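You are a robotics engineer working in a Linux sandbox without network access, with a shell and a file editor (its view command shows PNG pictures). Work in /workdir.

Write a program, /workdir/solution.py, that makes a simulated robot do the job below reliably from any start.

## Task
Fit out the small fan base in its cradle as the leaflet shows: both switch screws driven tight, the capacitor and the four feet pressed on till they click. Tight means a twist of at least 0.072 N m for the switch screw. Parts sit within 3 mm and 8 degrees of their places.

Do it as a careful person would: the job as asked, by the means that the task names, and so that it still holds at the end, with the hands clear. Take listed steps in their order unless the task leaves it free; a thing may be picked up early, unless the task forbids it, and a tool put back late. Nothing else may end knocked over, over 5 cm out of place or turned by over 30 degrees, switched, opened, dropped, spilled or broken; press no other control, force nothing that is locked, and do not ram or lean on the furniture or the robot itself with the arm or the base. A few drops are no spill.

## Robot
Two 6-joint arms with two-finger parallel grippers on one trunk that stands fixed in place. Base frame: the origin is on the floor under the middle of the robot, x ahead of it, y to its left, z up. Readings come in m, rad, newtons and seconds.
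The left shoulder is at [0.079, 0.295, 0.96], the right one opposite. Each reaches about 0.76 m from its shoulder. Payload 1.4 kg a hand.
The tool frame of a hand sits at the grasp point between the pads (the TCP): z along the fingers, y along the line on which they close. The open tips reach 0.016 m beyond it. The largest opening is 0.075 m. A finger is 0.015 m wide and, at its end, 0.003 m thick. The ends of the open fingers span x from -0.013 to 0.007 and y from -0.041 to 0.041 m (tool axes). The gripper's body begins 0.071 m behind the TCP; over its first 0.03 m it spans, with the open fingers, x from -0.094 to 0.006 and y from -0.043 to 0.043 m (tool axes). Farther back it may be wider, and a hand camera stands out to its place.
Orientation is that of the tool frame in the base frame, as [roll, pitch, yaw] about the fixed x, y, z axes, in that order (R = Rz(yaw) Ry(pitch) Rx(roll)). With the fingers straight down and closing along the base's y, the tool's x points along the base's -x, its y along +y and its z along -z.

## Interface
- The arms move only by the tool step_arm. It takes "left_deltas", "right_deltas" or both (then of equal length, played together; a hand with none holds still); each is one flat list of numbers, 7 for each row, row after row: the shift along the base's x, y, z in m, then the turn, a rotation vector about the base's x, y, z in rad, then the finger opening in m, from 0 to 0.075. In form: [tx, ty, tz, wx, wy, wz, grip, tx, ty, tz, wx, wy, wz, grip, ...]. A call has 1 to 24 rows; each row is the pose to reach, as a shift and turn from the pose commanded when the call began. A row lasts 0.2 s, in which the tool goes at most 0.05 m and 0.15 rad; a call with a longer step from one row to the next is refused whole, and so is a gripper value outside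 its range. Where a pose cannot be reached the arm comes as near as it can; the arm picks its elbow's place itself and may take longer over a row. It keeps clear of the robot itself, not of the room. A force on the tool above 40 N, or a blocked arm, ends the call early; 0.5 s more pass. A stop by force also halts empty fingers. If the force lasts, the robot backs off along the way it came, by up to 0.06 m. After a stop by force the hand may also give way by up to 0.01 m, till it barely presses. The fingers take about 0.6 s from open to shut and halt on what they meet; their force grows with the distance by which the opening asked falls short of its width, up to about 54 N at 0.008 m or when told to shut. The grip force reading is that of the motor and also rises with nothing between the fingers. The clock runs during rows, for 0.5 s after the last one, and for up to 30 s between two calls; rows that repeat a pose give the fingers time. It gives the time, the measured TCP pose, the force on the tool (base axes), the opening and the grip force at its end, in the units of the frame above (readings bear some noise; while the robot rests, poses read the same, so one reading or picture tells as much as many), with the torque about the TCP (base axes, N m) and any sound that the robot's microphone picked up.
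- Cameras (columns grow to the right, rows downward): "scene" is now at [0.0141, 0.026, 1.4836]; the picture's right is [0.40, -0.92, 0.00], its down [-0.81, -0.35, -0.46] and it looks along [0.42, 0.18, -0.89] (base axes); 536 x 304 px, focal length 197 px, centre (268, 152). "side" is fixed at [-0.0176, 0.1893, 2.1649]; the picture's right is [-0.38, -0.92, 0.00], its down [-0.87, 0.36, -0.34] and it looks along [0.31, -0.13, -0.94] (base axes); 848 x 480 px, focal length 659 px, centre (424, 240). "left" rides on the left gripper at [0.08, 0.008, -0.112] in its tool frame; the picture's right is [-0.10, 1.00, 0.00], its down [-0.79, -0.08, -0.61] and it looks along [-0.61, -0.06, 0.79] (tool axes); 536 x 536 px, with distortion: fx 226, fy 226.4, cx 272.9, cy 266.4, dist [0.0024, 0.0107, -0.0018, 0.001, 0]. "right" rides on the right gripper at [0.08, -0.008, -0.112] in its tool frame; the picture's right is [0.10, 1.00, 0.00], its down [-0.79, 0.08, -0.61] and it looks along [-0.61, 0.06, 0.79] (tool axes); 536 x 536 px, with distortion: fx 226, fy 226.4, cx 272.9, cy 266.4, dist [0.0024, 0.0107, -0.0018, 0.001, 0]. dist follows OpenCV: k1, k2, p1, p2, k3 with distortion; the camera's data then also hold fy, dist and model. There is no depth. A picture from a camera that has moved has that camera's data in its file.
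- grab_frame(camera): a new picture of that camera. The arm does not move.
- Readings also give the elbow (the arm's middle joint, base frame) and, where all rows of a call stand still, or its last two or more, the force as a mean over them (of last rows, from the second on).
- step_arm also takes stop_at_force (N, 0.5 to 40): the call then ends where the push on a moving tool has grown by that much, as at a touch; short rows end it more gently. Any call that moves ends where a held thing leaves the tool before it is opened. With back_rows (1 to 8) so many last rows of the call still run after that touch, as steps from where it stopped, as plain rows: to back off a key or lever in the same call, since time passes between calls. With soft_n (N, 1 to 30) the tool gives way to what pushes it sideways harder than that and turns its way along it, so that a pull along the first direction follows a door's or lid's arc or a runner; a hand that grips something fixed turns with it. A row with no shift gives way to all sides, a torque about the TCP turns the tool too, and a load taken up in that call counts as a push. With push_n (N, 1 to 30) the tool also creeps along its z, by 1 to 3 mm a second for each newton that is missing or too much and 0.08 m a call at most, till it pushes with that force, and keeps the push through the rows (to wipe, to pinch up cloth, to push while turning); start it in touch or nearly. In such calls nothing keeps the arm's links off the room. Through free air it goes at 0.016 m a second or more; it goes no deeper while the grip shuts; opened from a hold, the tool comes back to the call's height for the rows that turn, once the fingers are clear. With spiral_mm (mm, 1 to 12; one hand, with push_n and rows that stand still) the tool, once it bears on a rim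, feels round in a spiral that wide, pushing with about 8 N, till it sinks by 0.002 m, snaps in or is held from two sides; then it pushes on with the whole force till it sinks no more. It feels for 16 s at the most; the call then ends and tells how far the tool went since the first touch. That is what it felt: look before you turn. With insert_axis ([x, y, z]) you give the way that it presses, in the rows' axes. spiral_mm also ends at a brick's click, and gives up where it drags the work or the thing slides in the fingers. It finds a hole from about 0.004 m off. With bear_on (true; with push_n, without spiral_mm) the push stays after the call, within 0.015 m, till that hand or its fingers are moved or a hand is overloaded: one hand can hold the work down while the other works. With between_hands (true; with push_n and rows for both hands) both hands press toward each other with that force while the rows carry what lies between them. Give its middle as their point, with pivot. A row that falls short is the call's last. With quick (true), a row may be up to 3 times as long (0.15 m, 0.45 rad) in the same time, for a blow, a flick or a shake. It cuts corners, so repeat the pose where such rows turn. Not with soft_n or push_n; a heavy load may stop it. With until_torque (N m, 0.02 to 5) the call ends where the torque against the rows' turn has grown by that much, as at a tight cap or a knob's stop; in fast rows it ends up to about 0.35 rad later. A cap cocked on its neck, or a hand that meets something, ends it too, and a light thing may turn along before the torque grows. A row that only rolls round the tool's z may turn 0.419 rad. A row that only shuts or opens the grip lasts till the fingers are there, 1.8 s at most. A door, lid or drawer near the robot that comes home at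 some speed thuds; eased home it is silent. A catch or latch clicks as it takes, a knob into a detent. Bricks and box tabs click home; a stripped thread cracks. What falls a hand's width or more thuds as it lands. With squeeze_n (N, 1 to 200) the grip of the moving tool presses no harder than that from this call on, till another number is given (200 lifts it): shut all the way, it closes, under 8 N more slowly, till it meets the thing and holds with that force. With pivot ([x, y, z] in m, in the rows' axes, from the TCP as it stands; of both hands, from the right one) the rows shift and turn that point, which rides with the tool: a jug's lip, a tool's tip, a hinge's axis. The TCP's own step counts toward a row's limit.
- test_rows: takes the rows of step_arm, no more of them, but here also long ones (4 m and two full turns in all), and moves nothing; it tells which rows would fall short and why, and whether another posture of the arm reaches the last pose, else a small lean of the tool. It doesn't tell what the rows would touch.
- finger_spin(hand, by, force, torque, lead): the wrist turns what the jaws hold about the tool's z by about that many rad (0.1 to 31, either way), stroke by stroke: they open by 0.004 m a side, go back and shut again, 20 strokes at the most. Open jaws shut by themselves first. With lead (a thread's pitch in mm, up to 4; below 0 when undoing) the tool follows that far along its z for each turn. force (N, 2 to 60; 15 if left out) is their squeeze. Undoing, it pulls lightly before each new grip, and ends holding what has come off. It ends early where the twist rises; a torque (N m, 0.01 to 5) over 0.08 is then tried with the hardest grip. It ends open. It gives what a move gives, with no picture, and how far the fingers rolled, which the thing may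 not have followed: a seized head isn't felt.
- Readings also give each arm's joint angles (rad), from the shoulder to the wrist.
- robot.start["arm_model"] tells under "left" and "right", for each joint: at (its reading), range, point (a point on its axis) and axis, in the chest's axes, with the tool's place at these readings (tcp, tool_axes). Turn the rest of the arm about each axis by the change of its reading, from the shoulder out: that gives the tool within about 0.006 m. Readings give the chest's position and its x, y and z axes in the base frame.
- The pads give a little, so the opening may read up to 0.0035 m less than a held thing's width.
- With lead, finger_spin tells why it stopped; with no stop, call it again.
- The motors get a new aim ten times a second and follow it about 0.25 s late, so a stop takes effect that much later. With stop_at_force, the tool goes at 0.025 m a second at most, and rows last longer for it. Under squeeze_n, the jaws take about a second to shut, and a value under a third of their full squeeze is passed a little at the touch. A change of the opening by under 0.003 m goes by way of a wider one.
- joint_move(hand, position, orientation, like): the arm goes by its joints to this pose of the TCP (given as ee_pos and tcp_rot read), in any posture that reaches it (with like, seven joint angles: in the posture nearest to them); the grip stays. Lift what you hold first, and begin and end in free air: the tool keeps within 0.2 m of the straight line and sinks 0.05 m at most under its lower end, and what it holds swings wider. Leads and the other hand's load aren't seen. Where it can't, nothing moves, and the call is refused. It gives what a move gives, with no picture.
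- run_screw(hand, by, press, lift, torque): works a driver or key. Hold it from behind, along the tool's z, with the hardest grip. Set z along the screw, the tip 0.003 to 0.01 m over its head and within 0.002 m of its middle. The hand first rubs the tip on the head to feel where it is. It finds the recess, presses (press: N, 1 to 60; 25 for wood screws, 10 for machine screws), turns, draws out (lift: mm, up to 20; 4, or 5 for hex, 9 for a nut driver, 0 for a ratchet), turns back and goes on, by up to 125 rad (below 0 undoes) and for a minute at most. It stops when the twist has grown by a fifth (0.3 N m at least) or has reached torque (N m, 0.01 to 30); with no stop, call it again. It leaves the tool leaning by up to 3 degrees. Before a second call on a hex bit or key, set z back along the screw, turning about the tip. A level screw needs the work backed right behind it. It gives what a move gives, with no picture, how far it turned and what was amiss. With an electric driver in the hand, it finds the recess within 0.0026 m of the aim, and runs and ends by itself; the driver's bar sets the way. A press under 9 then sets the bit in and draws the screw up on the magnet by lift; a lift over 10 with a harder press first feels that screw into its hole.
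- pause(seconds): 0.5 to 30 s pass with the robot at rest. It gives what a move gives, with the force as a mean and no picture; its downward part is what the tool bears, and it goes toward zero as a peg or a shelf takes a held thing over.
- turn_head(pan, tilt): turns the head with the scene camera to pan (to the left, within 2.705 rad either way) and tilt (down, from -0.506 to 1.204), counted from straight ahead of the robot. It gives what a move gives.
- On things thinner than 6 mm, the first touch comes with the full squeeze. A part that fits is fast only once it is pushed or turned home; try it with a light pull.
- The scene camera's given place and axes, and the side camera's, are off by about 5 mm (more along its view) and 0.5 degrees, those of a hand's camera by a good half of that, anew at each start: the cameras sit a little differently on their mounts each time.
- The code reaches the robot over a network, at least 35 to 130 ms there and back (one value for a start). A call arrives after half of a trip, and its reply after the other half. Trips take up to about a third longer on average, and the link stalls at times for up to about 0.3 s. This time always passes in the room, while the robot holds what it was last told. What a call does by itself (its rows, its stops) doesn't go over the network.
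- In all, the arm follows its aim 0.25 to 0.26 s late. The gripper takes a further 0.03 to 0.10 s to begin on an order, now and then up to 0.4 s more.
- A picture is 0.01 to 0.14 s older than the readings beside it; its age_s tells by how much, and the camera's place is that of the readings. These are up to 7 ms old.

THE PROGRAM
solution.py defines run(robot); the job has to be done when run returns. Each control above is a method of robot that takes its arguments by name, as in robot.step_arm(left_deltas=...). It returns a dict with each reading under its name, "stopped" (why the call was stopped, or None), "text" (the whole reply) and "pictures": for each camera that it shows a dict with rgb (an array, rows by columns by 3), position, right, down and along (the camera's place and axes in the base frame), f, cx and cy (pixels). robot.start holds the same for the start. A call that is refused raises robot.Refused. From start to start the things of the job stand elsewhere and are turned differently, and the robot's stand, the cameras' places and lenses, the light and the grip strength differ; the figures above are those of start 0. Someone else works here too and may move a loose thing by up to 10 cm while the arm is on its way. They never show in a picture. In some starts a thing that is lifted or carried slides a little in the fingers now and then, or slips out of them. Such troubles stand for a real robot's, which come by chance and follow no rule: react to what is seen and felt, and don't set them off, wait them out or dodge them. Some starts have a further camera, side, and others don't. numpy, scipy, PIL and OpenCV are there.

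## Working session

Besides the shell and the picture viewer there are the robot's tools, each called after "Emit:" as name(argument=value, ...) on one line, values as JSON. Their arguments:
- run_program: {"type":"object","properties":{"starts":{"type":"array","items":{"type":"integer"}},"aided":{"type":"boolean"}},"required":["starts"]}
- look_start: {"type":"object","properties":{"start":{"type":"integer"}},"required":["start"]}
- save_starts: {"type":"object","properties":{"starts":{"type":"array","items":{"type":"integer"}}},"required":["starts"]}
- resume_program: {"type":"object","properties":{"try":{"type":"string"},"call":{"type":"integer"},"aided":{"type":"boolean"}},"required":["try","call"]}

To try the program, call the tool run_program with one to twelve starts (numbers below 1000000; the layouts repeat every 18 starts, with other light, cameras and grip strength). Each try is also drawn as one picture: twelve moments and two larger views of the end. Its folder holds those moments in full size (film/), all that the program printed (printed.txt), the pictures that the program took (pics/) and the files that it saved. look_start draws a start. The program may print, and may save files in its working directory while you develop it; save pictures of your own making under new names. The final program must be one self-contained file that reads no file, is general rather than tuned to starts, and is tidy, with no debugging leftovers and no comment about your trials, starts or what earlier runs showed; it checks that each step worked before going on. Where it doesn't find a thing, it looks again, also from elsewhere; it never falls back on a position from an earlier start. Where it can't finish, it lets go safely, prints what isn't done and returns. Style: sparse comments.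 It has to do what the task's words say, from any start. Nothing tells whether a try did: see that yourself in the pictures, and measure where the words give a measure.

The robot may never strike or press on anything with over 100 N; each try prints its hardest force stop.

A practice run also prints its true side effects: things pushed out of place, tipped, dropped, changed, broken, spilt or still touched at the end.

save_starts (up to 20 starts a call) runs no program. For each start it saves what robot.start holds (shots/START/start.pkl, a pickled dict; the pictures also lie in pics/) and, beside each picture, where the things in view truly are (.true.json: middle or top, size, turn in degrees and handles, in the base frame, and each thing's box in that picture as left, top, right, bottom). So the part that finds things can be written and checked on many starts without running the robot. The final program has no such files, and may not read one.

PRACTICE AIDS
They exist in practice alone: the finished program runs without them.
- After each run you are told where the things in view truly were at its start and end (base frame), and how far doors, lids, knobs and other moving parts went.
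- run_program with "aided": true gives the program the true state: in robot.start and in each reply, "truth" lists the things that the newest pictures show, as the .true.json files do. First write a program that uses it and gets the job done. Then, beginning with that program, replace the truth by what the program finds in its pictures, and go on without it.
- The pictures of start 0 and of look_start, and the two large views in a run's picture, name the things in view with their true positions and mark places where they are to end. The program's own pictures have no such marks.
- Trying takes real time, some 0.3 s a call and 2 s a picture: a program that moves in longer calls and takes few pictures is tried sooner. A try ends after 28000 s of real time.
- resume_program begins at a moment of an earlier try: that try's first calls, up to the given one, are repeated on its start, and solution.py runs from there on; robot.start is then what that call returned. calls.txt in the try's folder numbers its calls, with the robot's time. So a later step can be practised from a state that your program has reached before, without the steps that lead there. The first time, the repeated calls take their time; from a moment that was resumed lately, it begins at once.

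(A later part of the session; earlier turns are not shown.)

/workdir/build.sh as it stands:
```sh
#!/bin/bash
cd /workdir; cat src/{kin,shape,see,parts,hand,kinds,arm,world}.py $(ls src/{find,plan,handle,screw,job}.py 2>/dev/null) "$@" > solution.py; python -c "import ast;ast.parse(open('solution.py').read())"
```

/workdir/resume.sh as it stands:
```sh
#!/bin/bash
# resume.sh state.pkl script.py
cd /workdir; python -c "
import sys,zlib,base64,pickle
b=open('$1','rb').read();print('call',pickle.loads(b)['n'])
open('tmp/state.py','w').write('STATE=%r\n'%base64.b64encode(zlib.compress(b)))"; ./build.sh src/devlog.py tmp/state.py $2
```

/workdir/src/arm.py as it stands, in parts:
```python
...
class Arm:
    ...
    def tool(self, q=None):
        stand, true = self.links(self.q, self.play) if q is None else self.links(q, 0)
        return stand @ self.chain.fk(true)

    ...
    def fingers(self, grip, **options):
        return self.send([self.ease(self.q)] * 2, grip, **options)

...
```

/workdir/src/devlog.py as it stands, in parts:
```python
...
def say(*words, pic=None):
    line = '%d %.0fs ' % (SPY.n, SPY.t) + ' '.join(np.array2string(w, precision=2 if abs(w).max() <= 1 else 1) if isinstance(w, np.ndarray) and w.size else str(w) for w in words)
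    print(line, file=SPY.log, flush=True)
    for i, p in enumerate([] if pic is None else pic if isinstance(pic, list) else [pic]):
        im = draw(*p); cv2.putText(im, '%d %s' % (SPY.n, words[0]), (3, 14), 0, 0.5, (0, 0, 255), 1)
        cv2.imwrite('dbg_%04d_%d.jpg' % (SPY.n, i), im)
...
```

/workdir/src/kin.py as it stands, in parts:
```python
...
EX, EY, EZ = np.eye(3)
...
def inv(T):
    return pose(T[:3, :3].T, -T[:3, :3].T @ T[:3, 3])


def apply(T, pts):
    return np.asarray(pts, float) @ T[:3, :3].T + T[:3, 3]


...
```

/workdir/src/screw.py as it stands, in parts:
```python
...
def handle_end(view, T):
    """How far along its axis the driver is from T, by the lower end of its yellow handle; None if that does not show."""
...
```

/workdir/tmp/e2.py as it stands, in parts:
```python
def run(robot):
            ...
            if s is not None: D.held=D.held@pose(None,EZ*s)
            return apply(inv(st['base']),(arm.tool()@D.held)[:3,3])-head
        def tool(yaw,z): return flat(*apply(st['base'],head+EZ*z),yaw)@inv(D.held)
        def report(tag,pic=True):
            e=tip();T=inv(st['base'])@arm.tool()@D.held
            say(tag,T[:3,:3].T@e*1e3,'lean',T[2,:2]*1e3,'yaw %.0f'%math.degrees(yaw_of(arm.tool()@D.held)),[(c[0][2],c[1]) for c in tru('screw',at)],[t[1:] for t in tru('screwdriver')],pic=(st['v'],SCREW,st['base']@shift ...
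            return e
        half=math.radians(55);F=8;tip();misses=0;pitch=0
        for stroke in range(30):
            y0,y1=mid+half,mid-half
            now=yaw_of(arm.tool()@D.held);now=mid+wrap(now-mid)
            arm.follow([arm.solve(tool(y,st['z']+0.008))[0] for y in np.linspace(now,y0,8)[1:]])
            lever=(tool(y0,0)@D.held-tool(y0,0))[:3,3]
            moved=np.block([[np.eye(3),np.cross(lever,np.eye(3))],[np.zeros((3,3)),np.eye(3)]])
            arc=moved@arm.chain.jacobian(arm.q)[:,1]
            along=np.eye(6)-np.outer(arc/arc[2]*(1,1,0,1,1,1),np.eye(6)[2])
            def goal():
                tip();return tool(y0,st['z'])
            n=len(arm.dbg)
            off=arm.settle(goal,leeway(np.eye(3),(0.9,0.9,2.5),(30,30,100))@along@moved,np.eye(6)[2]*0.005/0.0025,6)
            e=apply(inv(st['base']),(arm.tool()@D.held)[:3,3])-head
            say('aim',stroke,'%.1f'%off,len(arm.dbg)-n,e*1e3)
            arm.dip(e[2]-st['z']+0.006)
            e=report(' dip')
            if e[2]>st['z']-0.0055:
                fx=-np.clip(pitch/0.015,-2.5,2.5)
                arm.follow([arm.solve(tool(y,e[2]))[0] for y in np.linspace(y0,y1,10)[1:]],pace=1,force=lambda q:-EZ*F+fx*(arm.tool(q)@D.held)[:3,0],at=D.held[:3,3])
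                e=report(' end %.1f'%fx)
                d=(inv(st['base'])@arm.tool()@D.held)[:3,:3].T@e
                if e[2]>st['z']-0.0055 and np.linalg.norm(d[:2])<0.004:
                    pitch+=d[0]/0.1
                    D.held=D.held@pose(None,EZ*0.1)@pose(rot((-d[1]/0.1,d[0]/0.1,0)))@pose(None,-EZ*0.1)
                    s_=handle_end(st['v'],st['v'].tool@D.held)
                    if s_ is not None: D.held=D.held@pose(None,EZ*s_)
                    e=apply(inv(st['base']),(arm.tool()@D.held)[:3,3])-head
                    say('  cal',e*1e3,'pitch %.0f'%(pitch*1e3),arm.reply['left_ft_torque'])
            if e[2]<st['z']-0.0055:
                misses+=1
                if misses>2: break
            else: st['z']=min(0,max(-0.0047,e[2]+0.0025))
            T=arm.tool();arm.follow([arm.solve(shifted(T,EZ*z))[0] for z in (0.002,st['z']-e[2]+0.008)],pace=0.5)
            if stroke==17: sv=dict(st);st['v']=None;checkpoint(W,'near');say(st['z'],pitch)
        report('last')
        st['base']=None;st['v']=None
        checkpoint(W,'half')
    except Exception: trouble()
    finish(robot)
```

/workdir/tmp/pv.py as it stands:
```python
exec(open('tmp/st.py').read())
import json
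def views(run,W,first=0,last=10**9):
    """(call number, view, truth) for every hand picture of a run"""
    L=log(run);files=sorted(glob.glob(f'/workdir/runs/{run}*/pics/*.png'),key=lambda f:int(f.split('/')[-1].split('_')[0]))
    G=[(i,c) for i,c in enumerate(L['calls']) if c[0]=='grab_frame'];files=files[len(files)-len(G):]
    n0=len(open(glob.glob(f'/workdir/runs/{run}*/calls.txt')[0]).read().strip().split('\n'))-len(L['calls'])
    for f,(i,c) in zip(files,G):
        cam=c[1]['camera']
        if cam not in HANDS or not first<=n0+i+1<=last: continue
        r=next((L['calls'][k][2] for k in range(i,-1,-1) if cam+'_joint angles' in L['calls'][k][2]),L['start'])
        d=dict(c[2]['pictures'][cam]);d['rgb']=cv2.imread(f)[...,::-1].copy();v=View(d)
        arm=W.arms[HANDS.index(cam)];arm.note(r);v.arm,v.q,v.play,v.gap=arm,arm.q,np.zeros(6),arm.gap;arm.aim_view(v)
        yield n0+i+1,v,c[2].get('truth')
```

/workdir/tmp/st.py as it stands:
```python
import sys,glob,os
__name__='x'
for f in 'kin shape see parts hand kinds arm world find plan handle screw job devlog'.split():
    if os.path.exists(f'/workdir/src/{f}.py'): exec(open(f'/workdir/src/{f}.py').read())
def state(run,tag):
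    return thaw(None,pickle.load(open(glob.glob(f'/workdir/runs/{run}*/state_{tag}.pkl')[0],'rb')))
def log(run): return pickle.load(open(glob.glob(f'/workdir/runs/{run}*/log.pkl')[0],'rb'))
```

```bash
cd /workdir; grep -v "aim\| dip" runs/024_start2/log.txt | cut -c1-130 | head -70; grep " dip" runs/024_start2/log.txt | cut -d']' -f1 | cut -d'[' -f2 | tr '\n' '|'
```

```text
166 399s yaws [ 93.4 -81.6]
179 414s  end -0.0 [ 0.3 -0.7 -3. ] lean [-5.5 -3.2] yaw -51 [(0.797, 168.0)] [(-96.0, 1)]
179 414s   cal [-0.  0. -3.] pitch 3 [0.05, 0.09, 0.05]
190 430s  end -0.2 [ 0.8 -0.3 -3.3] lean [-3.1  0.6] yaw -51 [(0.797, 79.0)] [(-95.0, 1)]
190 430s   cal [ 0.   0.  -3.3] pitch 11 [0.1, 0.09, 0.03]
201 445s  end -0.7 [ 0.8 -0.2 -3.4] lean [-3.6 -7.4] yaw -50 [(0.797, -11.0)] [(-95.0, 1)]
201 445s   cal [-0.   0.  -3.4] pitch 19 [0.04, 0.04, 0.06]
212 460s  end -1.3 [ 0.9 -0.1 -3.8] lean [-1.7 -1. ] yaw -50 [(0.796, -101.0)] [(-95.0, 0)]
212 460s   cal [-0.   0.  -3.8] pitch 28 [-0.07, -0.01, 0.06]
229 480s  end -1.9 [ 0.6 -0.1 -3.8] lean [ -5.  -10.2] yaw -50 [(0.796, 169.0)] [(-95.0, 1)]
229 480s   cal [-0.   0.  -3.8] pitch 34 [-0.04, 0.04, 0.06]
244 498s  end -2.3 [ 0.6 -0.  -4.4] lean [-3.9 -4.2] yaw -50 [(0.796, 78.0)] [(-95.0, 0)]
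244 498s   cal [-0.   0.  -4.4] pitch 40 [-0.14, -0.07, 0.11]
255 513s  end -2.5 [ 0.8 -0.  -4.5] lean [-5.  -3.8] yaw -50 [(0.796, -11.0)] [(-95.0, 0)]
255 513s   cal [-0.   0.  -4.5] pitch 49 [-0.1, 0.0, 0.07]
270 532s  end -2.5 [ 0.8 -0.  -4.8] lean [-7.5  0.4] yaw -50 [(0.796, -101.0)] [(-95.0, 0)]
270 532s   cal [ 0.   0.  -4.8] pitch 57 [-0.12, -0.02, 0.1]
285 550s  end -2.5 [ 0.8 -0.  -5.1] lean [-3.1 -5.7] yaw -50 [(0.795, 169.0)] [(-95.0, 0)]
285 550s   cal [-0.   0.  -5.1] pitch 65 [-0.14, -0.05, 0.08]
296 566s  end -2.5 [ 1.  -0.  -5.5] lean [-3.9 -1.3] yaw -50 [(0.795, 80.0)] [(-95.0, 0)]
296 566s   cal [-0.   0.  -5.2] pitch 74 [-0.14, -0.04, 0.09]
309 583s  end -2.5 [ 1.   0.  -5.6] lean [-4.4 -3.7] yaw -50 [(0.795, -11.0)] [(-95.0, 0)]
309 583s   cal [-0.   0.  -5.6] pitch 84 [-0.09, -0.03, 0.07]
320 599s  end -2.5 [ 0.9  0.  -5.8] lean [-3.8 -4.8] yaw -50 [(0.795, -101.0)] [(-95.0, 0)]
320 599s   cal [-0.   0.  -5.8] pitch 94 [-0.1, 0.02, 0.06]
339 620s  end -2.5 [ 1.4 -0.  -6.2] lean [-4.8 -2.4] yaw -50 [(0.795, 169.0)] [(-95.0, 0)]
339 620s   cal [-0.   0.  -5.9] pitch 107 [-0.16, -0.06, 0.04]
352 637s  end -2.5 [ 0.9 -0.  -6.5] lean [-1.8  0. ] yaw -51 [(0.794, 78.0)] [(-95.0, 1)]
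352 637s   cal [ 0.   0.  -6.2] pitch 116 [-0.17, -0.06, 0.03]
367 656s  end -2.5 [ 1.1  0.  -6.5] lean [-7.3 -2.8] yaw -51 [(0.794, -11.0)] [(-95.0, 0)]
367 656s   cal [-0.   0.  -6.5] pitch 127 [-0.15, -0.05, 0.07]
382 674s  end -2.5 [ 1.4  0.1 -6.8] lean [-4.2 -4.9] yaw -50 [(0.794, -101.0)] [(-95.0, 1)]
382 674s   cal [-0.   0.  -6.8] pitch 141 [-0.15, 0.0, 0.07]
391 689s  end -2.5 [ 1.1  0.  -7.1] lean [-0.1 -7.3] yaw -50 [(0.794, 169.0)] [(-95.0, 1)]
391 689s   cal [-0.1  0.  -7.1] pitch 152 [-0.15, -0.02, 0.08]
406 708s  end -2.5 [ 1.   0.  -7.3] lean [-7.  -5.4] yaw -50 [(0.794, 79.0)] [(-95.0, 1)]
406 708s   cal [-0.   0.1 -7.3] pitch 162 [-0.14, -0.02, 0.06]
407 710s CHECKPOINT near
407 710s -0.0047 0.16176016800920717
423 728s  end -2.5 [ 1.   0.1 -7.6] lean [-9.4 -3. ] yaw -51 [(0.793, -11.0)] [(-95.0, 1)]
423 728s   cal [-0.   0.1 -7.6] pitch 172 [-0.08, 0.03, 0.03]
438 747s  end -2.5 [ 1.6  0.  -7.8] lean [-6.7 -0.3] yaw -51 [(0.793, -101.0)] [(-95.0, 1)]
438 747s   cal [ 0.   0.1 -7.8] pitch 188 [-0.15, -0.07, 0.09]
455 767s  end -2.5 [ 1.  -0.  -7.6] lean [-3.6  0. ] yaw -51 [(0.793, -101.0)] [(-95.0, 1)]
455 767s   cal [ 0.   0.  -7.6] pitch 198 [-0.15, -0.05, 0.07]
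472 787s  end -2.5 [ 0.8  0.  -7.9] lean [-7.3 -3.4] yaw -51 [(0.793, 169.0)] [(-95.0, 1)]
472 787s   cal [-0.   0.1 -7.9] pitch 206 [-0.14, -0.04, 0.1]
481 802s  end -2.5 [ 0.4 -0.  -8. ] lean [-6.4 -0.2] yaw -50 [(0.793, 169.0)] [(-95.0, 2)]
481 802s   cal [ 0.   0.1 -7.9] pitch 210 [-0.17, -0.07, 0.04]
496 821s  end -2.5 [ 1.1  0.  -8.2] lean [-2.6  1.6] yaw -51 [(0.793, 79.0)] [(-95.0, 2)]
496 821s   cal [ 0.   0.  -8.2] pitch 221 [-0.17, -0.09, 0.07]
515 842s  end -2.5 [ 1.  -0.2 -8.4] lean [-9.5 -3.3] yaw -50 [(0.793, -11.0)] [(-95.0, 1)]
515 842s   cal [-0.   0.1 -8.4] pitch 231 [-0.13, -0.03, 0.08]
534 864s  end -2.5 [ 1.   0.  -8.6] lean [-6.9 -7.9] yaw -50 [(0.792, -91.0)] [(-95.0, 2)]
534 864s   cal [-0.1  0.1 -8.6] pitch 241 [-0.15, -0.07, 0.1]
549 882s  end -2.5 [-1.   0.1 -8.5] lean [-13.8 -26.9] yaw -49 [(0.792, -174.0)] [(-92.0, 3)]
549 882s   cal [-0.2  0.1 -8.5] pitch 231 [-0.19, -0.02, 0.58]
568 904s  end -2.5 [-1.8  1.1 -9.5] lean [-25.2 -31.1] yaw -49 [(0.792, 132.0)] [(-56.0, 6)]
568 904s   cal [-0.3  0.3 -9.7] pitch 213 [-0.1, 0.2, 1.0]
587 926s  end -2.5 [ -8.    2.  -14.5] lean [-40.  -29.4] yaw -48 [(0.792, 132.0)] [(39.0, 16)]
606 943s last [-2.6  5.3  4.1] lean [-23.2  25.2] yaw 58 [(0.792, 132.0)] []
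606 943s CHECKPOINT half
-0.3 -0.6 -1.4| 0.3 -0.2 -1.8| 0.3 -0.1 -2.1| 0.3 -0.1 -2.5| 0.3 -0.  -2.5| 0.3 -0.  -2.9| 0.3 -0.  -3.2| 0.2 -0.  -3.2| 0.2  0.  -3.8| 0.3 -0.  -3.9| 0.2 -0.  -4.2| 0.3 -0.  -4.3| 0.2 -0.1 -4.6| 0.3 -0.  -4.9| 0.2  0.  -5.1| 0.5  0.1 -5.5| 0.2 -0.  -5.5| 0.1 -0.  -5.7| 0.5  0.1 -5.9| 0.4 -0.  -6.3| 0.  -0.  -6.1| 0.5 -0.  -6.4| 0.2 -0.  -6.4| 0.3 -0.  -6.7| 0.3 -0.1 -7. | 0.2 -0.2 -7.2| 0.2 -0.2 -7.4| 0.3 -0.  -7.2|-0.3 -0.1 -9.1| -1.5   3.4 -12.7|
```

```bash
cd /workdir; python - <<'E'
s=open('tmp/e2.py').read()
s=s.replace("range(30)","range(15)").replace("fx=-np.clip(pitch/0.015,-2.5,2.5)","fx=0").replace("if stroke==17","if stroke==99")
s=s.replace("            y0,y1=mid+half,mid-half\n","""            if stroke in (0,5,10): arm.fingers(0,squeeze_n={0:30,5:18,10:10}[stroke]);say('squeeze',arm.gap,arm.reply['left_grasp_force'])
            half=math.radians((55,55,52,50,48)[stroke%5]);F=(8,8,8,5,5)[stroke%5]
            y0,y1=mid+half,mid-half
""")
open('tmp/e2.py','w').write(s)
E
./resume.sh runs/021_start2/state_hover.pkl tmp/e2.py
```

```text
call 164
```

Emit:
resume_program(try="021_start2", call=164, aided=true)

```text
start 2: the program ran to its end; ended at 530 s after 118 calls; force stops 0; side effects: fb driver is still touched; picture: runs/025_start2/film.png
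truly, at the start (base frame, m): red piano key middle [0.333, 0.214, 0.753], turned 179.0 degrees; white piano key middle [0.138, 0.537, 0.753], turned -44.0 degrees; yellow piano key middle [0.176, 0.432, 0.753], turned 179.0 degrees; blue piano key middle [0.303, 0.35, 0.753], turned 175.0 degrees; piano switch middle [0.402, 0.262, 0.751], turned -45.0 degrees; ballast weight middle [0.609, 0.367, 0.749], turned -165.0 degrees; terminal block middle [0.559, 0.103, 0.747], turned 112.0 degrees; cord grommet middle [0.309, 0.486, 0.748], turned 149.0 degrees; vented base plate middle [0.248, 0.639, 0.757], turned 67.0 degrees; switch screw middle [0.421, 0.134, 0.748], turned 177.0 degrees; run capacitor middle [0.506, 0.179, 0.753], turned -127.0 degrees; push-in foot middle [0.534, 0.509, 0.752], turned -157.0 degrees; push-in foot middle [0.481, 0.568, 0.752], turned -120.0 degrees; push-in foot middle [0.655, 0.331, 0.752], turned -86.0 degrees; push-in foot middle [0.488, 0.098, 0.752], turned 150.0 degrees; small fan base middle [0.442, 0.428, 0.787], turned -45.0 degrees
truly, at the end (base frame, m): red piano key middle [0.333, 0.214, 0.753], turned 179.0 degrees; white piano key middle [0.138, 0.537, 0.753], turned -44.0 degrees; yellow piano key middle [0.176, 0.432, 0.753], turned 179.0 degrees; blue piano key middle [0.303, 0.35, 0.753], turned 175.0 degrees; piano switch middle [0.417, 0.404, 0.804], turned -46.0 degrees; ballast weight middle [0.609, 0.367, 0.749], turned -165.0 degrees; terminal block middle [0.559, 0.103, 0.747], turned 112.0 degrees; cord grommet middle [0.309, 0.486, 0.748], turned 149.0 degrees; vented base plate middle [0.248, 0.639, 0.757], turned 67.0 degrees; switch screw middle [0.46, 0.361, 0.796], turned 82.0 degrees;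 switch screw middle [0.374, 0.447, 0.797], turned -174.0 degrees; run capacitor middle [0.506, 0.179, 0.753], turned -127.0 degrees; push-in foot middle [0.534, 0.509, 0.752], turned -157.0 degrees; push-in foot middle [0.481, 0.568, 0.752], turned -120.0 degrees; push-in foot middle [0.655, 0.331, 0.752], turned -86.0 degrees; push-in foot middle [0.488, 0.098, 0.752], turned 150.0 degrees
calls 282 pics 54 t 529.4 cpu 3 MB 114
```

```bash
cd /workdir; grep -v "aim\| dip\|cal" runs/025_start2/log.txt | cut -c1-130 | head -70; grep " dip" runs/025_start2/log.txt | cut -d']' -f1 | cut -d'[' -f2 | tr '\n' '|'; grep cal runs/025_start2/log.txt | cut -d']' -f1 | cut -d'[' -f2 | tr '\n' '|'
```

```text
166 399s yaws [ 93.4 -81.6]
168 400s squeeze 0.0224 31.9
184 418s  end 0.0 [ 2.6 -0.8 -3.3] lean [ 0.7 -3.9] yaw -51 [(0.797, 169.0)] [(-95.0, 2)]
195 433s  end 0.0 [ 2.9 -0.2 -3.4] lean [-1. -1.] yaw -51 [(0.797, 79.0)] [(-95.0, 1)]
210 451s  end 0.0 [ 4.2 -0.1 -4.1] lean [ 1.9 -1.4] yaw -48 [(0.797, -8.0)] [(-92.0, 2)]
219 465s  end 0.0 [ 3.3  0.5 -1.6] lean [6.2 1.6] yaw -46 [(0.796, -104.0)] [(-90.0, 2)]
228 478s  end 0.0 [ 3.1 -0.7 -4.4] lean [ 0.8 -1.5] yaw -44 [(0.796, 177.0)] [(-88.0, 1)]
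230 480s squeeze 0.0228 16.7
240 494s  end 0.0 [ 6.2  0.7 -5.2] lean [9.  7.4] yaw -51 [(0.796, 83.0)] [(-92.0, 2)]
282 529s last [-1.2  2.4 -9.3] lean [-10.7  25.7] yaw 55 [(0.796, 82.0)] []
282 529s CHECKPOINT half
 0.2 -0.7 -1.7| 0.5 -0.1 -2.1| 0.4 -0.1 -2.2| 0.4  0.2 -1.1| 0.1  0.3 -1.1| 0.   0.1 -3.2|-0.9  2.7 -9.9| -1.8   2.  -10.2|-1.1  2.4 -9.4|-0. -0. -3.|-0.  -0.  -3.1| 0.  -0.  -1.3|-0.  -0.  -4.1|
```

```bash
cd /workdir; cat > tmp/d3.py <<'E'
exec(open('tmp/pv.py').read())
W=state('021_start2','hover');outs=[]
for n,v,t in views('024_start2',W):
    d=[x for x in t if 'driver' in x['name']]
    if d and n<540:
        c=apply(inv(v.tool),np.array(d[0]['centre'])+(0.0045,-0.001,0));up=v.tool[:3,:3].T@EZ
        top=c+up*0.0658;mid=c+up*0.034
        print(n,'s100 in tool',mid*1e3,'lean %.1f'%math.degrees(math.atan2(up[0],-up[2])),d[0]['tilt'])
        if n in (179,285,391,534): outs.append(v.rgb[::-1,::-1,::-1][170:490,170:370])
cv2.imwrite('tmp/p.png',cv2.resize(np.hstack(outs),None,fx=2,fy=2))
E
python tmp/d3.py | awk 'NR%3==1'
```

```text
167 s100 in tool [ 5.  -1.1  6.7] lean -48.7 2
201 s100 in tool [ 2.5 -2.1  7.1] lean -50.3 1
244 s100 in tool [ 2.9 -1.5  7.7] lean -51.5 0
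285 s100 in tool [ 2.8 -2.4  7. ] lean -52.8 0
320 s100 in tool [ 3.5 -1.9  7.6] lean -54.3 0
367 s100 in tool [ 4.1 -1.6  6.6] lean -56.0 0
406 s100 in tool [ 5.2 -1.9  6.9] lean -58.0 1
455 s100 in tool [ 5.  -2.6  6.9] lean -60.3 1
496 s100 in tool [ 6.2 -1.5  7. ] lean -61.7 2
```

View /workdir/tmp/p.png

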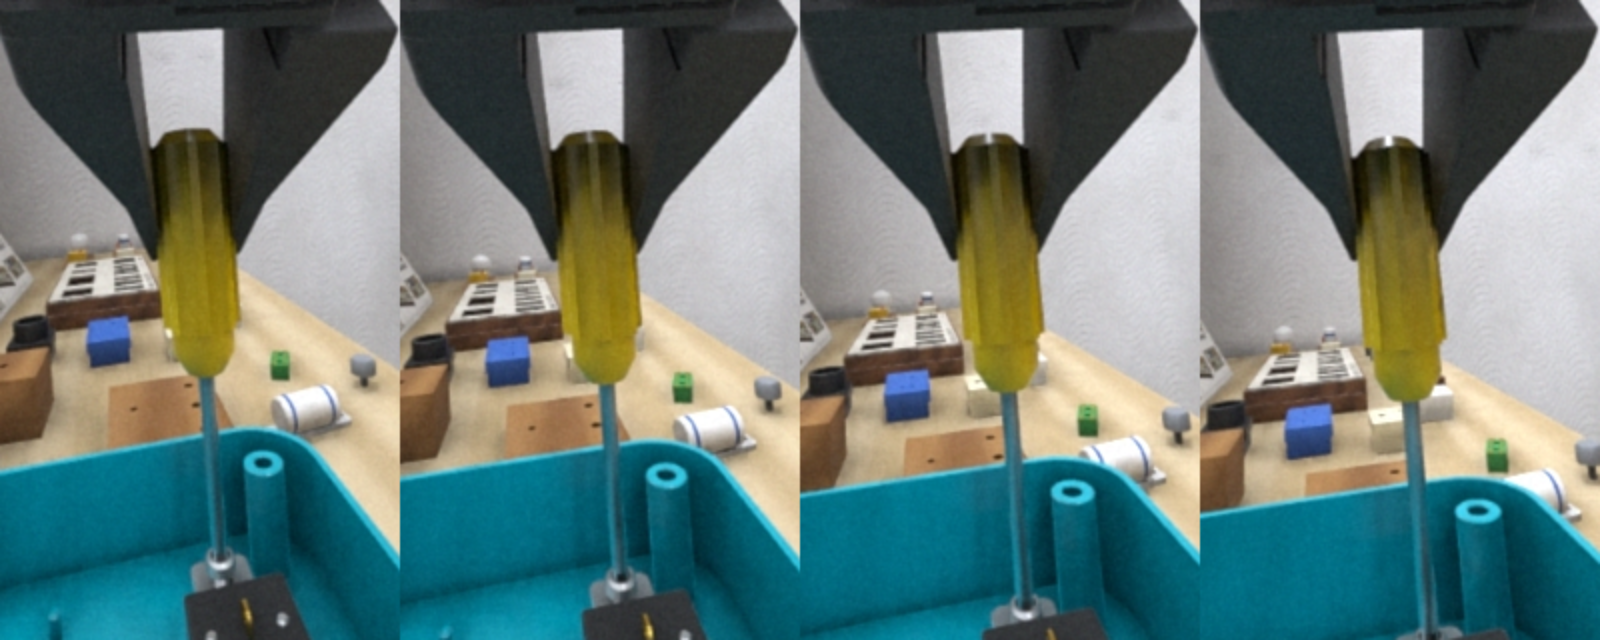

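```bash
cd /workdir; python - <<'E'
s=open('tmp/e2.py').read()
s=s.replace("range(15)","range(14)").replace("fx=0\n","fx=PL[stroke][1]\n")
s=s.replace("if stroke in (0,5,10): arm.fingers(0,squeeze_n={0:30,5:18,10:10}[stroke])","if stroke==10: arm.fingers(0,squeeze_n=30)")
s=s.replace("half=math.radians((55,55,52,50,48)[stroke%5]);F=(8,8,8,5,5)[stroke%5]","F=PL[stroke][0]")
s=s.replace("'%fx)","'%fx+' F %d'%F)").replace("e=report(' end %.1f'%fx+' F %d'%F)","e=report(' end %.1f F %d'%(fx,F))")
s=s.replace("np.linalg.norm(d[:2])<0.004","np.linalg.norm(d[:2])<0.007").replace("EZ*0.1)","EZ*0.115)").replace("/0.1,","/0.115,").replace("d[0]/0.1\n","d[0]/0.115\n")
s="PL=[(8,0),(8,0),(4,0),(4,0),(4,-1.5),(4,-1.5),(8,-4.5),(8,-4.5),(8,2),(8,2),(8,-2.5),(8,-2.5),(4,-1.5),(4,0)]\n"+s
open('tmp/e2.py','w').write(s)
E
./resume.sh runs/021_start2/state_hover.pkl tmp/e2.py
```

```text
call 164
```

Emit:
resume_program(try="021_start2", call=164, aided=true)

```text
start 2: the program ran to its end; ended at 648 s after 207 calls; force stops 0; side effects: fb driver is still touched; picture: runs/026_start2/film.png
truly, at the start (base frame, m): red piano key middle [0.333, 0.214, 0.753], turned 179.0 degrees; white piano key middle [0.138, 0.537, 0.753], turned -44.0 degrees; yellow piano key middle [0.176, 0.432, 0.753], turned 179.0 degrees; blue piano key middle [0.303, 0.35, 0.753], turned 175.0 degrees; piano switch middle [0.402, 0.262, 0.751], turned -45.0 degrees; ballast weight middle [0.609, 0.367, 0.749], turned -165.0 degrees; terminal block middle [0.559, 0.103, 0.747], turned 112.0 degrees; cord grommet middle [0.309, 0.486, 0.748], turned 149.0 degrees; vented base plate middle [0.248, 0.639, 0.757], turned 67.0 degrees; switch screw middle [0.421, 0.134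, 0.748], turned 177.0 degrees; run capacitor middle [0.506, 0.179, 0.753], turned -127.0 degrees; push-in foot middle [0.534, 0.509, 0.752], turned -157.0 degrees; push-in foot middle [0.481, 0.568, 0.752], turned -120.0 degrees; push-in foot middle [0.655, 0.331, 0.752], turned -86.0 degrees; push-in foot middle [0.488, 0.098, 0.752], turned 150.0 degrees; small fan base middle [0.442, 0.428, 0.787], turned -45.0 degrees
truly, at the end (base frame, m): red piano key middle [0.333, 0.214, 0.753], turned 179.0 degrees; white piano key middle [0.138, 0.537, 0.753], turned -44.0 degrees; yellow piano key middle [0.176, 0.432, 0.753], turned 179.0 degrees; blue piano key middle [0.303, 0.35, 0.753], turned 175.0 degrees; piano switch middle [0.417, 0.404, 0.804], turned -46.0 degrees; ballast weight middle [0.609, 0.367, 0.749], turned -165.0 degrees; terminal block middle [0.559, 0.103, 0.747], turned 112.0 degrees; cord grommet middle [0.309, 0.486, 0.748], turned 149.0 degrees; vented base plate middle [0.248, 0.639, 0.757], turned 67.0 degrees; switch screw middle [0.46, 0.361, 0.794], turned 84.0 degrees; run capacitor middle [0.506, 0.179, 0.753], turned -127.0 degrees; push-in foot middle [0.534, 0.509, 0.752], turned -157.0 degrees; push-in foot middle [0.481, 0.568, 0.752], turned -120.0 degrees; push-in foot middle [0.655, 0.331, 0.752], turned -86.0 degrees; push-in foot middle [0.488, 0.098, 0.752], turned 150.0 degrees; yellow cross screwdriver middle [0.461, 0.36, 0.876], turned -96.0 degrees
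calls 371 pics 96 t 647.8 cpu 7 MB 154
```

```bash
cd /workdir; grep -v "aim\| dip\|cal" runs/026_start2/log.txt | cut -c1-130 | head -70; grep " dip" runs/026_start2/log.txt | cut -d']' -f1 | cut -d'[' -f2 | tr '\n' '|'
```

```text
166 399s yaws [ 93.4 -81.6]
181 416s  end 0.0 F 8 [ 0.3 -0.8 -3. ] lean [-2.3 -3.4] yaw -50 [(0.797, 169.0)] [(-95.0, 1)]
200 436s  end 0.0 F 8 [ 0.9 -0.3 -3.3] lean [-2.4 -1.8] yaw -51 [(0.797, 78.0)] [(-96.0, 1)]
215 454s  end 0.0 F 4 [ 0.6 -0.1 -3.4] lean [-5.3 -1.4] yaw -51 [(0.797, -9.0)] [(-95.0, 1)]
230 472s  end 0.0 F 4 [ 0.4 -0.2 -3.7] lean [-4.8 -1.4] yaw -51 [(0.796, -100.0)] [(-95.0, 1)]
245 490s  end -1.5 F 4 [ 0.4 -0.1 -3.8] lean [-6.6  2.9] yaw -50 [(0.796, 170.0)] [(-95.0, 1)]
256 505s  end -1.5 F 4 [ 0.5 -0.  -4.2] lean [-4.1 -0.1] yaw -51 [(0.796, 79.0)] [(-96.0, 0)]
275 526s  end -4.5 F 8 [ 0.9  0.  -4.5] lean [-7.2 -4.6] yaw -50 [(0.796, -11.0)] [(-95.0, 1)]
290 544s  end -4.5 F 8 [ 0.5 -0.  -4.8] lean [-5.5 -5.9] yaw -50 [(0.796, -101.0)] [(-95.0, 0)]
299 558s  end 2.0 F 8 [ 0.9 -0.  -4.9] lean [2.5 2.9] yaw -51 [(0.795, 169.0)] [(-96.0, 0)]
316 578s  end 2.0 F 8 [ 1.2 -0.  -5.3] lean [-1.4  0.9] yaw -51 [(0.795, 79.0)] [(-95.0, 0)]
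318 580s squeeze 0.0224 32.1
330 595s  end -2.5 F 8 [ 2.3  0.2 -5.6] lean [ 0.4 -4.6] yaw -50 [(0.795, -11.0)] [(-95.0, 1)]
345 614s  end -2.5 F 8 [ 3.6  0.1 -5.7] lean [-3.6 -0.4] yaw -51 [(0.795, -101.0)] [(-95.0, 2)]
358 631s  end -1.5 F 4 [ 0.8 -0.1 -5.8] lean [-1.5 -0.4] yaw -51 [(0.795, 170.0)] [(-95.0, 0)]
369 646s  end 0.0 F 4 [ 1.3  0.2 -5.8] lean [-5.1  8.2] yaw -51 [(0.794, 84.0)] [(-95.0, 1)]
371 648s last [-0.2  0.4  4.9] lean [-18.7   5.8] yaw -51 [(0.794, 84.0)] [(-96.0, 1)]
371 648s CHECKPOINT half
-0.2 -0.7 -1.7| 0.3 -0.2 -2. | 0.4 -0.1 -2.1| 0.2 -0.1 -2.1| 0.2 -0.1 -2.5| 0.3  0.  -2.8| 0.5  0.1 -2.9| 0.3 -0.  -3.3| 0.2  0.  -3.6| 0.3  0.  -3.6| 0.3  0.  -4. | 0.4 -0.  -4.1| 0.2 -0.  -4.1| 0.8  0.1 -4.5|
```

```bash
cd /workdir
cat src/find.py
```

```text
# ---------------------------------------------------------------- finding the parts

COMPASS = np.array([[math.cos(a), math.sin(a)] for a in np.arange(16) * math.pi / 8])
FAMILY = {GREY: (GREY, BENCH), RED: (RED,), YELLOW: (YELLOW,), BLUE: (BLUE,), GREEN: (GREEN, MAT), WOOD: (WOOD,)}
USUALLY_AT = {'plate': (0, 0.3, 0), 'driver': (0.1, -0.3, 0)}


def paint(view, mask, shape, T, value=1):
    M = inv(view.T) @ T
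    for corners in shape.corners:
        X = apply(M, corners)
        if (X[:, 2] > 0.005).sum() > 2:
            uv = view.pixels(X[X[:, 2] > 0.005])
            cv2.fillConvexPoly(mask, cv2.convexHull(np.round(uv * 8).astype(np.int32)), value, shift=3)
    return mask


def grown(mask, by):
    return cv2.dilate(mask.astype(np.uint8), cv2.getStructuringElement(cv2.MORPH_ELLIPSE, (2 * by + 1,) * 2)) > 0


def sort_colours(view):
    """Gives the view a colour name for each pixel, its shade against the bench, and a mask of what stands out."""
    L = np.log(view.img + 6)
    hue = np.stack([L[..., 0] - L[..., 1], L[..., 2] - L[..., 1]], -1)
    bright, arm = hue[::4, ::4][L[::4, ::4, 1] > 4.5], view.arm
    tint = arm.tint
    for within in (0.1, 0.07, 0.05, 0.05):
        near = bright[np.linalg.norm(bright - tint, axis=1) < within]
        tint = np.median(near, 0) if len(near) > 1200 else tint
    arm.tint = arm.tint + (tint - arm.tint) * 0.5
    view.colour = np.array([cdist(row - tint, HUES, 'sqeuclidean').argmin(1) for row in hue], np.uint8)
    light, plain = L[::4, ::4, 1], (view.colour[::4, ::4] == BENCH) & (L[::4, ::4, 1] > 4.2)
    weight = plain
    for _ in range(2):
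        share = cv2.GaussianBlur(weight.astype(np.float32), (0, 0), 7)
        level = (cv2.GaussianBlur(light * weight, (0, 0), 7) + 5e-3) / (share + 1e-3)
        weight = plain & (abs(light - level) < 0.2)
    view.shade = (L[..., 1] - cv2.resize(level, L.shape[1::-1])).astype(np.float16)
    view.odd = (view.colour != BENCH) | (view.shade < -0.6) | (view.shade > 0.22)


class Blob:
    def __init__(self, view, pixels, unsure):
        reach = pixels @ COMPASS.T
        ends = pixels[reach.argmax(0)]
        self.reach, self.middle = reach.max(0) + 0.4, pixels.mean(0)
        self.sure = ~unsure[ends[:, 1], ends[:, 0]]
        self.shade = float(np.median(view.shade[pixels[:, 1], pixels[:, 0]]))


def blobs(view, colour, hidden):
    mask = view.odd & np.isin(view.colour, FAMILY[colour]) & ~hidden
    others = view.odd & ~mask & ~hidden & (cv2.erode(view.odd.astype(np.uint8), np.ones((5, 5))) > 0)
    strong = np.isin(view.colour, (RED, YELLOW, BLUE, TEAL, GREEN, WOOD)) & others
    strong = cv2.morphologyEx(strong.astype(np.uint8), cv2.MORPH_OPEN, np.ones((4, 4)))
    if colour == GREY:
        mask &= ~grown(strong & (view.colour != WOOD), 2)
    unsure = grown(hidden, 2) | (grown(strong, 3) if colour == GREY else False) | (grown(others, 2) if colour == WOOD else False)
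    unsure[:3], unsure[-3:], unsure[:, :3], unsure[:, -3:] = True, True, True, True
    solid = cv2.morphologyEx(mask.astype(np.uint8), cv2.MORPH_CLOSE, np.ones((3, 3)))
    if colour != GREY:
        solid = cv2.morphologyEx(solid, cv2.MORPH_OPEN, np.ones((3, 3)))
    count, names, stats, _ = cv2.connectedComponentsWithStats(solid)
    for k in np.nonzero(stats[1:, 4] > 14)[0] + 1:
        x, y, w, h = stats[k, :4]
        yield Blob(view, np.argwhere(names[y:y + h, x:x + w] == k)[:, ::-1] + (x, y), unsure)


def guesses(view, blob, kind, floor):
    """Ways the part could lie to cover the blob, as (misfit, rest, pose), the best first."""
    out = []
    if blob.sure.sum() < 9:
        return out
    for index, rest in enumerate(kind.rests):
        upright = abs(rest[2, 2]) > 0.99
        yaws = np.arange(0, 2 * math.pi / (len(kind.turns) if upright else 1) - 1e-6, math.pi / 12)
        turned_ = np.array([flat(0, 0, floor, a) @ rest for a in yaws])
        pts = kind.blob @ turned_[:, :3, :3].transpose(0, 2, 1) + turned_[:, None, :3, 3]
        level = (pts[0, :, 2].max() + pts[0, :, 2].min()) / 2
        middle, weight = np.tile(blob.middle, (len(yaws), 1)), blob.sure + 0.02
        solver = np.linalg.pinv(COMPASS * weight[:, None]) * weight
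        for turn in range(3):
            at = view.on_level(middle, level) * (1, 1, 0)
            uv = view.project((pts + at[:, None]).reshape(-1, 3)).reshape(len(yaws), -1, 2)
            reach = (uv @ COMPASS.T).max(1)
            step = (blob.reach - reach) @ solver.T
            left = blob.reach - reach - step @ COMPASS.T
            left -= np.clip(np.average(left, 1, weight), -0.5, 0.5 if kind.colour == GREY else 1.2)[:, None]
            size = (reach[:, :8] + reach[:, 8:]).mean(1)
            misfit = np.sqrt(np.mean(np.where(blob.sure, left, np.maximum(left, 0)) ** 2, 1) * 16 / blob.sure.sum()) / (size + 10)
            middle = middle + step
            if misfit.min() > 0.2:
                break
        at = view.on_level(middle, level) * (1, 1, 0)
        dips = np.nonzero((misfit <= np.roll(misfit, 1)) & (misfit <= np.roll(misfit, -1)) & (misfit < 0.085))[0]
        out += [(misfit[k], index, shifted(turned_[k], at[k])) for k in dips]
    return sorted(out, key=lambda g: g[0] + 0.012 * (g[1] > 0))


def lying(kind, T, slack=0.004, spin=0.2):
    """The stiffness of a pose on the bench, for fit_edges."""
    R = np.kron(np.eye(2), T[:3, :3])
    height, lean = kind.give
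    stiff = R.T @ np.diag(1 / np.square([slack, slack, height * MM, lean, lean, spin])) @ R
    stiff[5, 5] += 1e6 * kind.round
    return stiff


class Sighting:
    def __init__(self, name, rest, T, score, view):
        self.name, self.rest, self.T, self.score, self.view = name, rest, T, score, view
        self.at = apply(T, KINDS[name].middle)
        self.weight = 1 / np.linalg.norm(self.at - view.T[:3, 3]) ** 2


def sightings(view, names, hidden, where, floor=TABLE):
    """The parts of these names that the picture may show at places which pass the test where."""
    out = []
    for colour in {KINDS[name].colour for name in names}:
        for blob in blobs(view, colour, hidden):
            if view.rays(blob.middle)[0, 2] > -0.15 or not where(view.on_level(blob.middle, floor + 0.012)[0]):
                continue
            options = [(misfit + 0.012 * (rest > 0), name, rest, T) for name in names
                       if KINDS[name].colour == colour and KINDS[name].off_shade(blob.shade) < 0.35
                       for misfit, rest, T in guesses(view, blob, KINDS[name], floor)[:3]]
            options.sort(key=lambda o: o[0])
            for misfit, name, rest, T in options[:4]:
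                if misfit < options[0][0] + 0.03:
                    kind = KINDS[name]
                    reaches = (8, 6, 4, 3, 2, 1.5) if kind.shape.ball[3] > 0.04 else (3, 2, 1.5, 1.5)
                    fit = fit_edges(kind.shape, T, [view], lying(kind, T), reaches)
                    score = fit.share - 7 * misfit - kind.off_shade(blob.shade) - 0.015 * (~blob.sure).sum()
                    out.append(Sighting(name, rest, fit.T, score, view))
                    out[-1].dbg = (fit.share, misfit, blob.shade, blob.sure.sum())
    return out


def agree(seen, wanted):
    """Sort sightings into things, the best attested first. wanted: how many there are of each name."""
    wanted, found = dict(wanted), []
    seen = [s for s in seen if s.score > 0.2]
    while True:
        best = (0.0, None)
        for seed in seen:
            if wanted.get(seed.name, 0) > 0:
                near, votes = 0.006 + 0.1 * KINDS[seed.name].shape.ball[3], {}
                for s in seen:
                    if (s.name, s.rest) == (seed.name, seed.rest) and np.linalg.norm(s.at - seed.at) < near:
                        votes[s.view] = max(votes.get(s.view, 0), (s.score - 0.2) ** 2 * s.weight * (0.75 if s.rest else 1))
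                merit = sum(votes.values()) + (seed.score - 0.2) ** 2 * seed.weight
                best = (merit, seed) if merit > best[0] else best
        merit, seed = best
        if seed is None:
            return found
        seed.merit = merit
        found.append(seed)
        wanted[seed.name] -= 1
        back, shape = inv(seed.T), KINDS[seed.name].shape
        seen = [s for s in seen if shape.depth(apply(back, [s.at]))[0] > 0.006 or {s.name, seed.name} == {'driver', 'tool block'}]


class Clutter:
    """The space taken by whatever else stands on the bench, carved out of the pictures."""
    STEP, LOW, CELLS = 0.005, np.array([-0.32, -0.56, 0.003]), (104, 200, 20)

    def __init__(self, base, views):
        self.back = inv(base)
        cells = (*self.CELLS[:2], 10)
        pts = apply(base, np.indices(cells).reshape(3, -1).T * self.STEP + self.LOW)
        empty, filled, low = np.zeros(len(pts), bool), np.zeros(len(pts), int), np.arange(len(pts))
        for view, known in views:
            X = apply(inv(view.T), pts[low])
            uv = view.pixels(X)
            ok = view.inside(uv) & (X[:, 2] > 0.02) & (np.linalg.norm(X, axis=1) < 0.5)
            x, y = np.round(uv[ok]).astype(int).T
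            odd = cv2.morphologyEx((view.odd & (view.colour != MAT)).astype(np.uint8), cv2.MORPH_OPEN, np.ones((3, 3))) > 0
            empty[low[ok]] |= ~grown(odd | known, 2)[y, x]
            filled[low[ok]] += (odd & ~known)[y, x]
            low = low[~empty[low]]
        solid = ndimage.binary_opening(((filled > 1) & ~empty).reshape(cells), np.ones((2, 2, 1)))
        solid = np.pad(solid, ((0, 0), (0, 0), (0, self.CELLS[2] - cells[2])))
        self.field = ndimage.distance_transform_edt(~solid).astype(np.float32) * self.STEP - 0.002

    def distance(self, pts):
        cell = (apply(self.back, pts) - self.LOW) / self.STEP
        return ndimage.map_coordinates(self.field, cell.T, order=1, mode='nearest') + np.maximum(cell[:, 2] - self.CELLS[2], 0) * self.STEP


def screened(bench, view, wide=False):
    """The pixels in which the robot, the fixtures or the known things may stand."""
    if not hasattr(view, 'odd'):
        sort_colours(view)
    hands, rest, leaflet = np.zeros((3,) + view.odd.shape, np.uint8)
    paint(view, hands, hand_shape(round(view.gap / MM)), view.tool)
    paint(view, hands, hand_shape(round(view.beside[1] / MM)), view.beside[0])
    for shape, T in bench.solids():
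        paint(view, leaflet if shape is LEAFLET else rest, shape, T)
    leaflet = grown(leaflet, 2) & ~np.isin(view.colour, (YELLOW, WOOD, BENCH))
    return grown(hands, 4) | leaflet | (grown(rest, 3) if wide else grown(rest & view.odd, 1))


def study(bench, view, names):
    def on_bench(p):
        x, y, _ = apply(inv(bench.base), p)
        return -0.35 < x < 0.3 and -0.55 < y < 0.45 and np.linalg.norm(p - view.T[:3, 3]) < 0.55

    bench.dress(view)
    view.hiders += [(BASE, bench.base, 0), (CRADLE, bench.base, 0)]
    seen = sightings(view, names, screened(bench, view), on_bench)
    vars(view).pop('img', None)
    return seen


def glance(bench, target, distance, **how):
    """A picture of the point by the nearer free hand."""
    for arm in sorted(bench.arms, key=lambda a: np.linalg.norm(target - a.root)):
        if arm.load is None:
            if np.linalg.norm((bench.other(arm).tool()[:3, 3] - target)[:2]) < 0.25:
                bench.park(bench.other(arm))
            view = bench.look_at(arm, target, distance, **how)
            if view is not None:
                return view
    return None


def search(bench, wanted, views, near=None):
    """Find the wanted things: in the pictures at hand, by a closer look at what is in doubt, and by looking round."""
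    seen = [s for view in views for s in study(bench, view, list(wanted))]
    spots = [(-0.16, y, 0) for y in (0, -0.25, 0.25)] + [(0.12, y, 0) for y in (0.1, -0.1, -0.3)] + [(0, 0.3, 0), (0, -0.3, 0)]
    spots, checked = list(apply(bench.base, spots)), []
    if near is not None:
        spots = [np.r_[near[:2] + 0.09 * d, TABLE] for d in [np.zeros(2), *COMPASS[2::4]]] + spots
    for _ in range(20):
        found = agree(seen, wanted)
        missing = [name for name in wanted if sum(s.name == name for s in found) < wanted[name] and 'block' not in name]
        looks = [sum(np.linalg.norm(s.at - p) < 0.02 for p in checked) for s in found]
        doubtful = [(s, n) for s, n in zip(found, looks) if n < (s.merit < 12 and s.rest > 0) + (s.merit < 5 or s.rest > 0) and 'block' not in s.name]
        say('search', [(s.name, s.rest, round(float(s.merit), 1)) for s in found if s.merit < 9 or s.rest], 'missing', missing)
        if doubtful:
            s, n = doubtful[0]
            checked.append(s.at)
            view = glance(bench, s.at, 0.13 + 1.6 * KINDS[s.name].shape.ball[3], **({'spin': 1.1} if n else {}))
        elif missing and spots:
            k = min(range(len(spots)), key=lambda k: np.linalg.norm(spots[k] - apply(bench.base, USUALLY_AT[missing[0]]))) \
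                if missing[0] in USUALLY_AT and near is None else 0
            view = glance(bench, spots.pop(k), 0.32 if 'plate' in missing else 0.24)
        else:
            break
        if view is not None:
            views.append(view)
            new = study(bench, view, list(wanted))
            if doubtful and not view.hidden(s.at[None])[0] and not any(np.linalg.norm(o.at - s.at) < 0.015 and o.score > 0.2 for o in new):
                seen = [o for o in seen if o.name != s.name or np.linalg.norm(o.at - s.at) > 0.015]
            seen += new
    return agree(seen, wanted)


def recover(bench, thing, near):
    """Find a thing again that is not where it was."""
    thing.T = None
    found = search(bench, {thing.name: 1}, [], near)
    if not found:
        raise Trouble('the %s is not to be found' % thing.name)
    thing.T, thing.rest = found[0].T, found[0].rest


def survey(bench):
    """Calibrate both arms on the base, and find every part."""
    views = []
    for arm in bench.arms:
        arm.anchor()
        bench.park(arm)
    bench.find_base()
    for arm in bench.arms:
        own = []
        for spin, tilt, grip in ((0, 0.2, OPEN), (1.3, 0.2, 0.05), (-1.3, 0.2, 0.03), (0, 0.7, OPEN)):
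            arm.grip = grip
            own.append(bench.look_at(arm, apply(bench.base, (0, 0, 0.06)), 0.24, spin=spin, tilt=tilt))
        arm.grip = 0.02
        spots = [(-0.16, 0.22, 0.24), (-0.17, 0, 0.24), (0.12, 0.06, 0.24), (0.02, 0.28, 0.32), (0.12, -0.12, 0.24)] if arm.side > 0 else \
            [(-0.17, -0.12, 0.24), (-0.14, -0.32, 0.24), (0.11, -0.3, 0.28), (0.1, -0.14, 0.24)]
        own += [bench.look_at(arm, apply(bench.base, (x, y, 0)), distance) for x, y, distance in spots]
        own = [view for view in own if view is not None]
        arm.measure_mount(own)
        for view in own:
            vars(view).pop('img', None)
        views += own
        bench.park(arm)
    for _ in range(3):
        bench.rig.improve()
    for s in search(bench, {name: NUMBER.get(name, 1) for name in KINDS}, views):
        bench.things.append(Thing(s.name, s.T, s.rest))
    bench.clutter = Clutter(bench.base, [(view, screened(bench, view, True)) for view in views])
    bench.ceiling, bench.front = TABLE, min(apply(inv(bench.base), t.at)[0] for t in bench.things)
```

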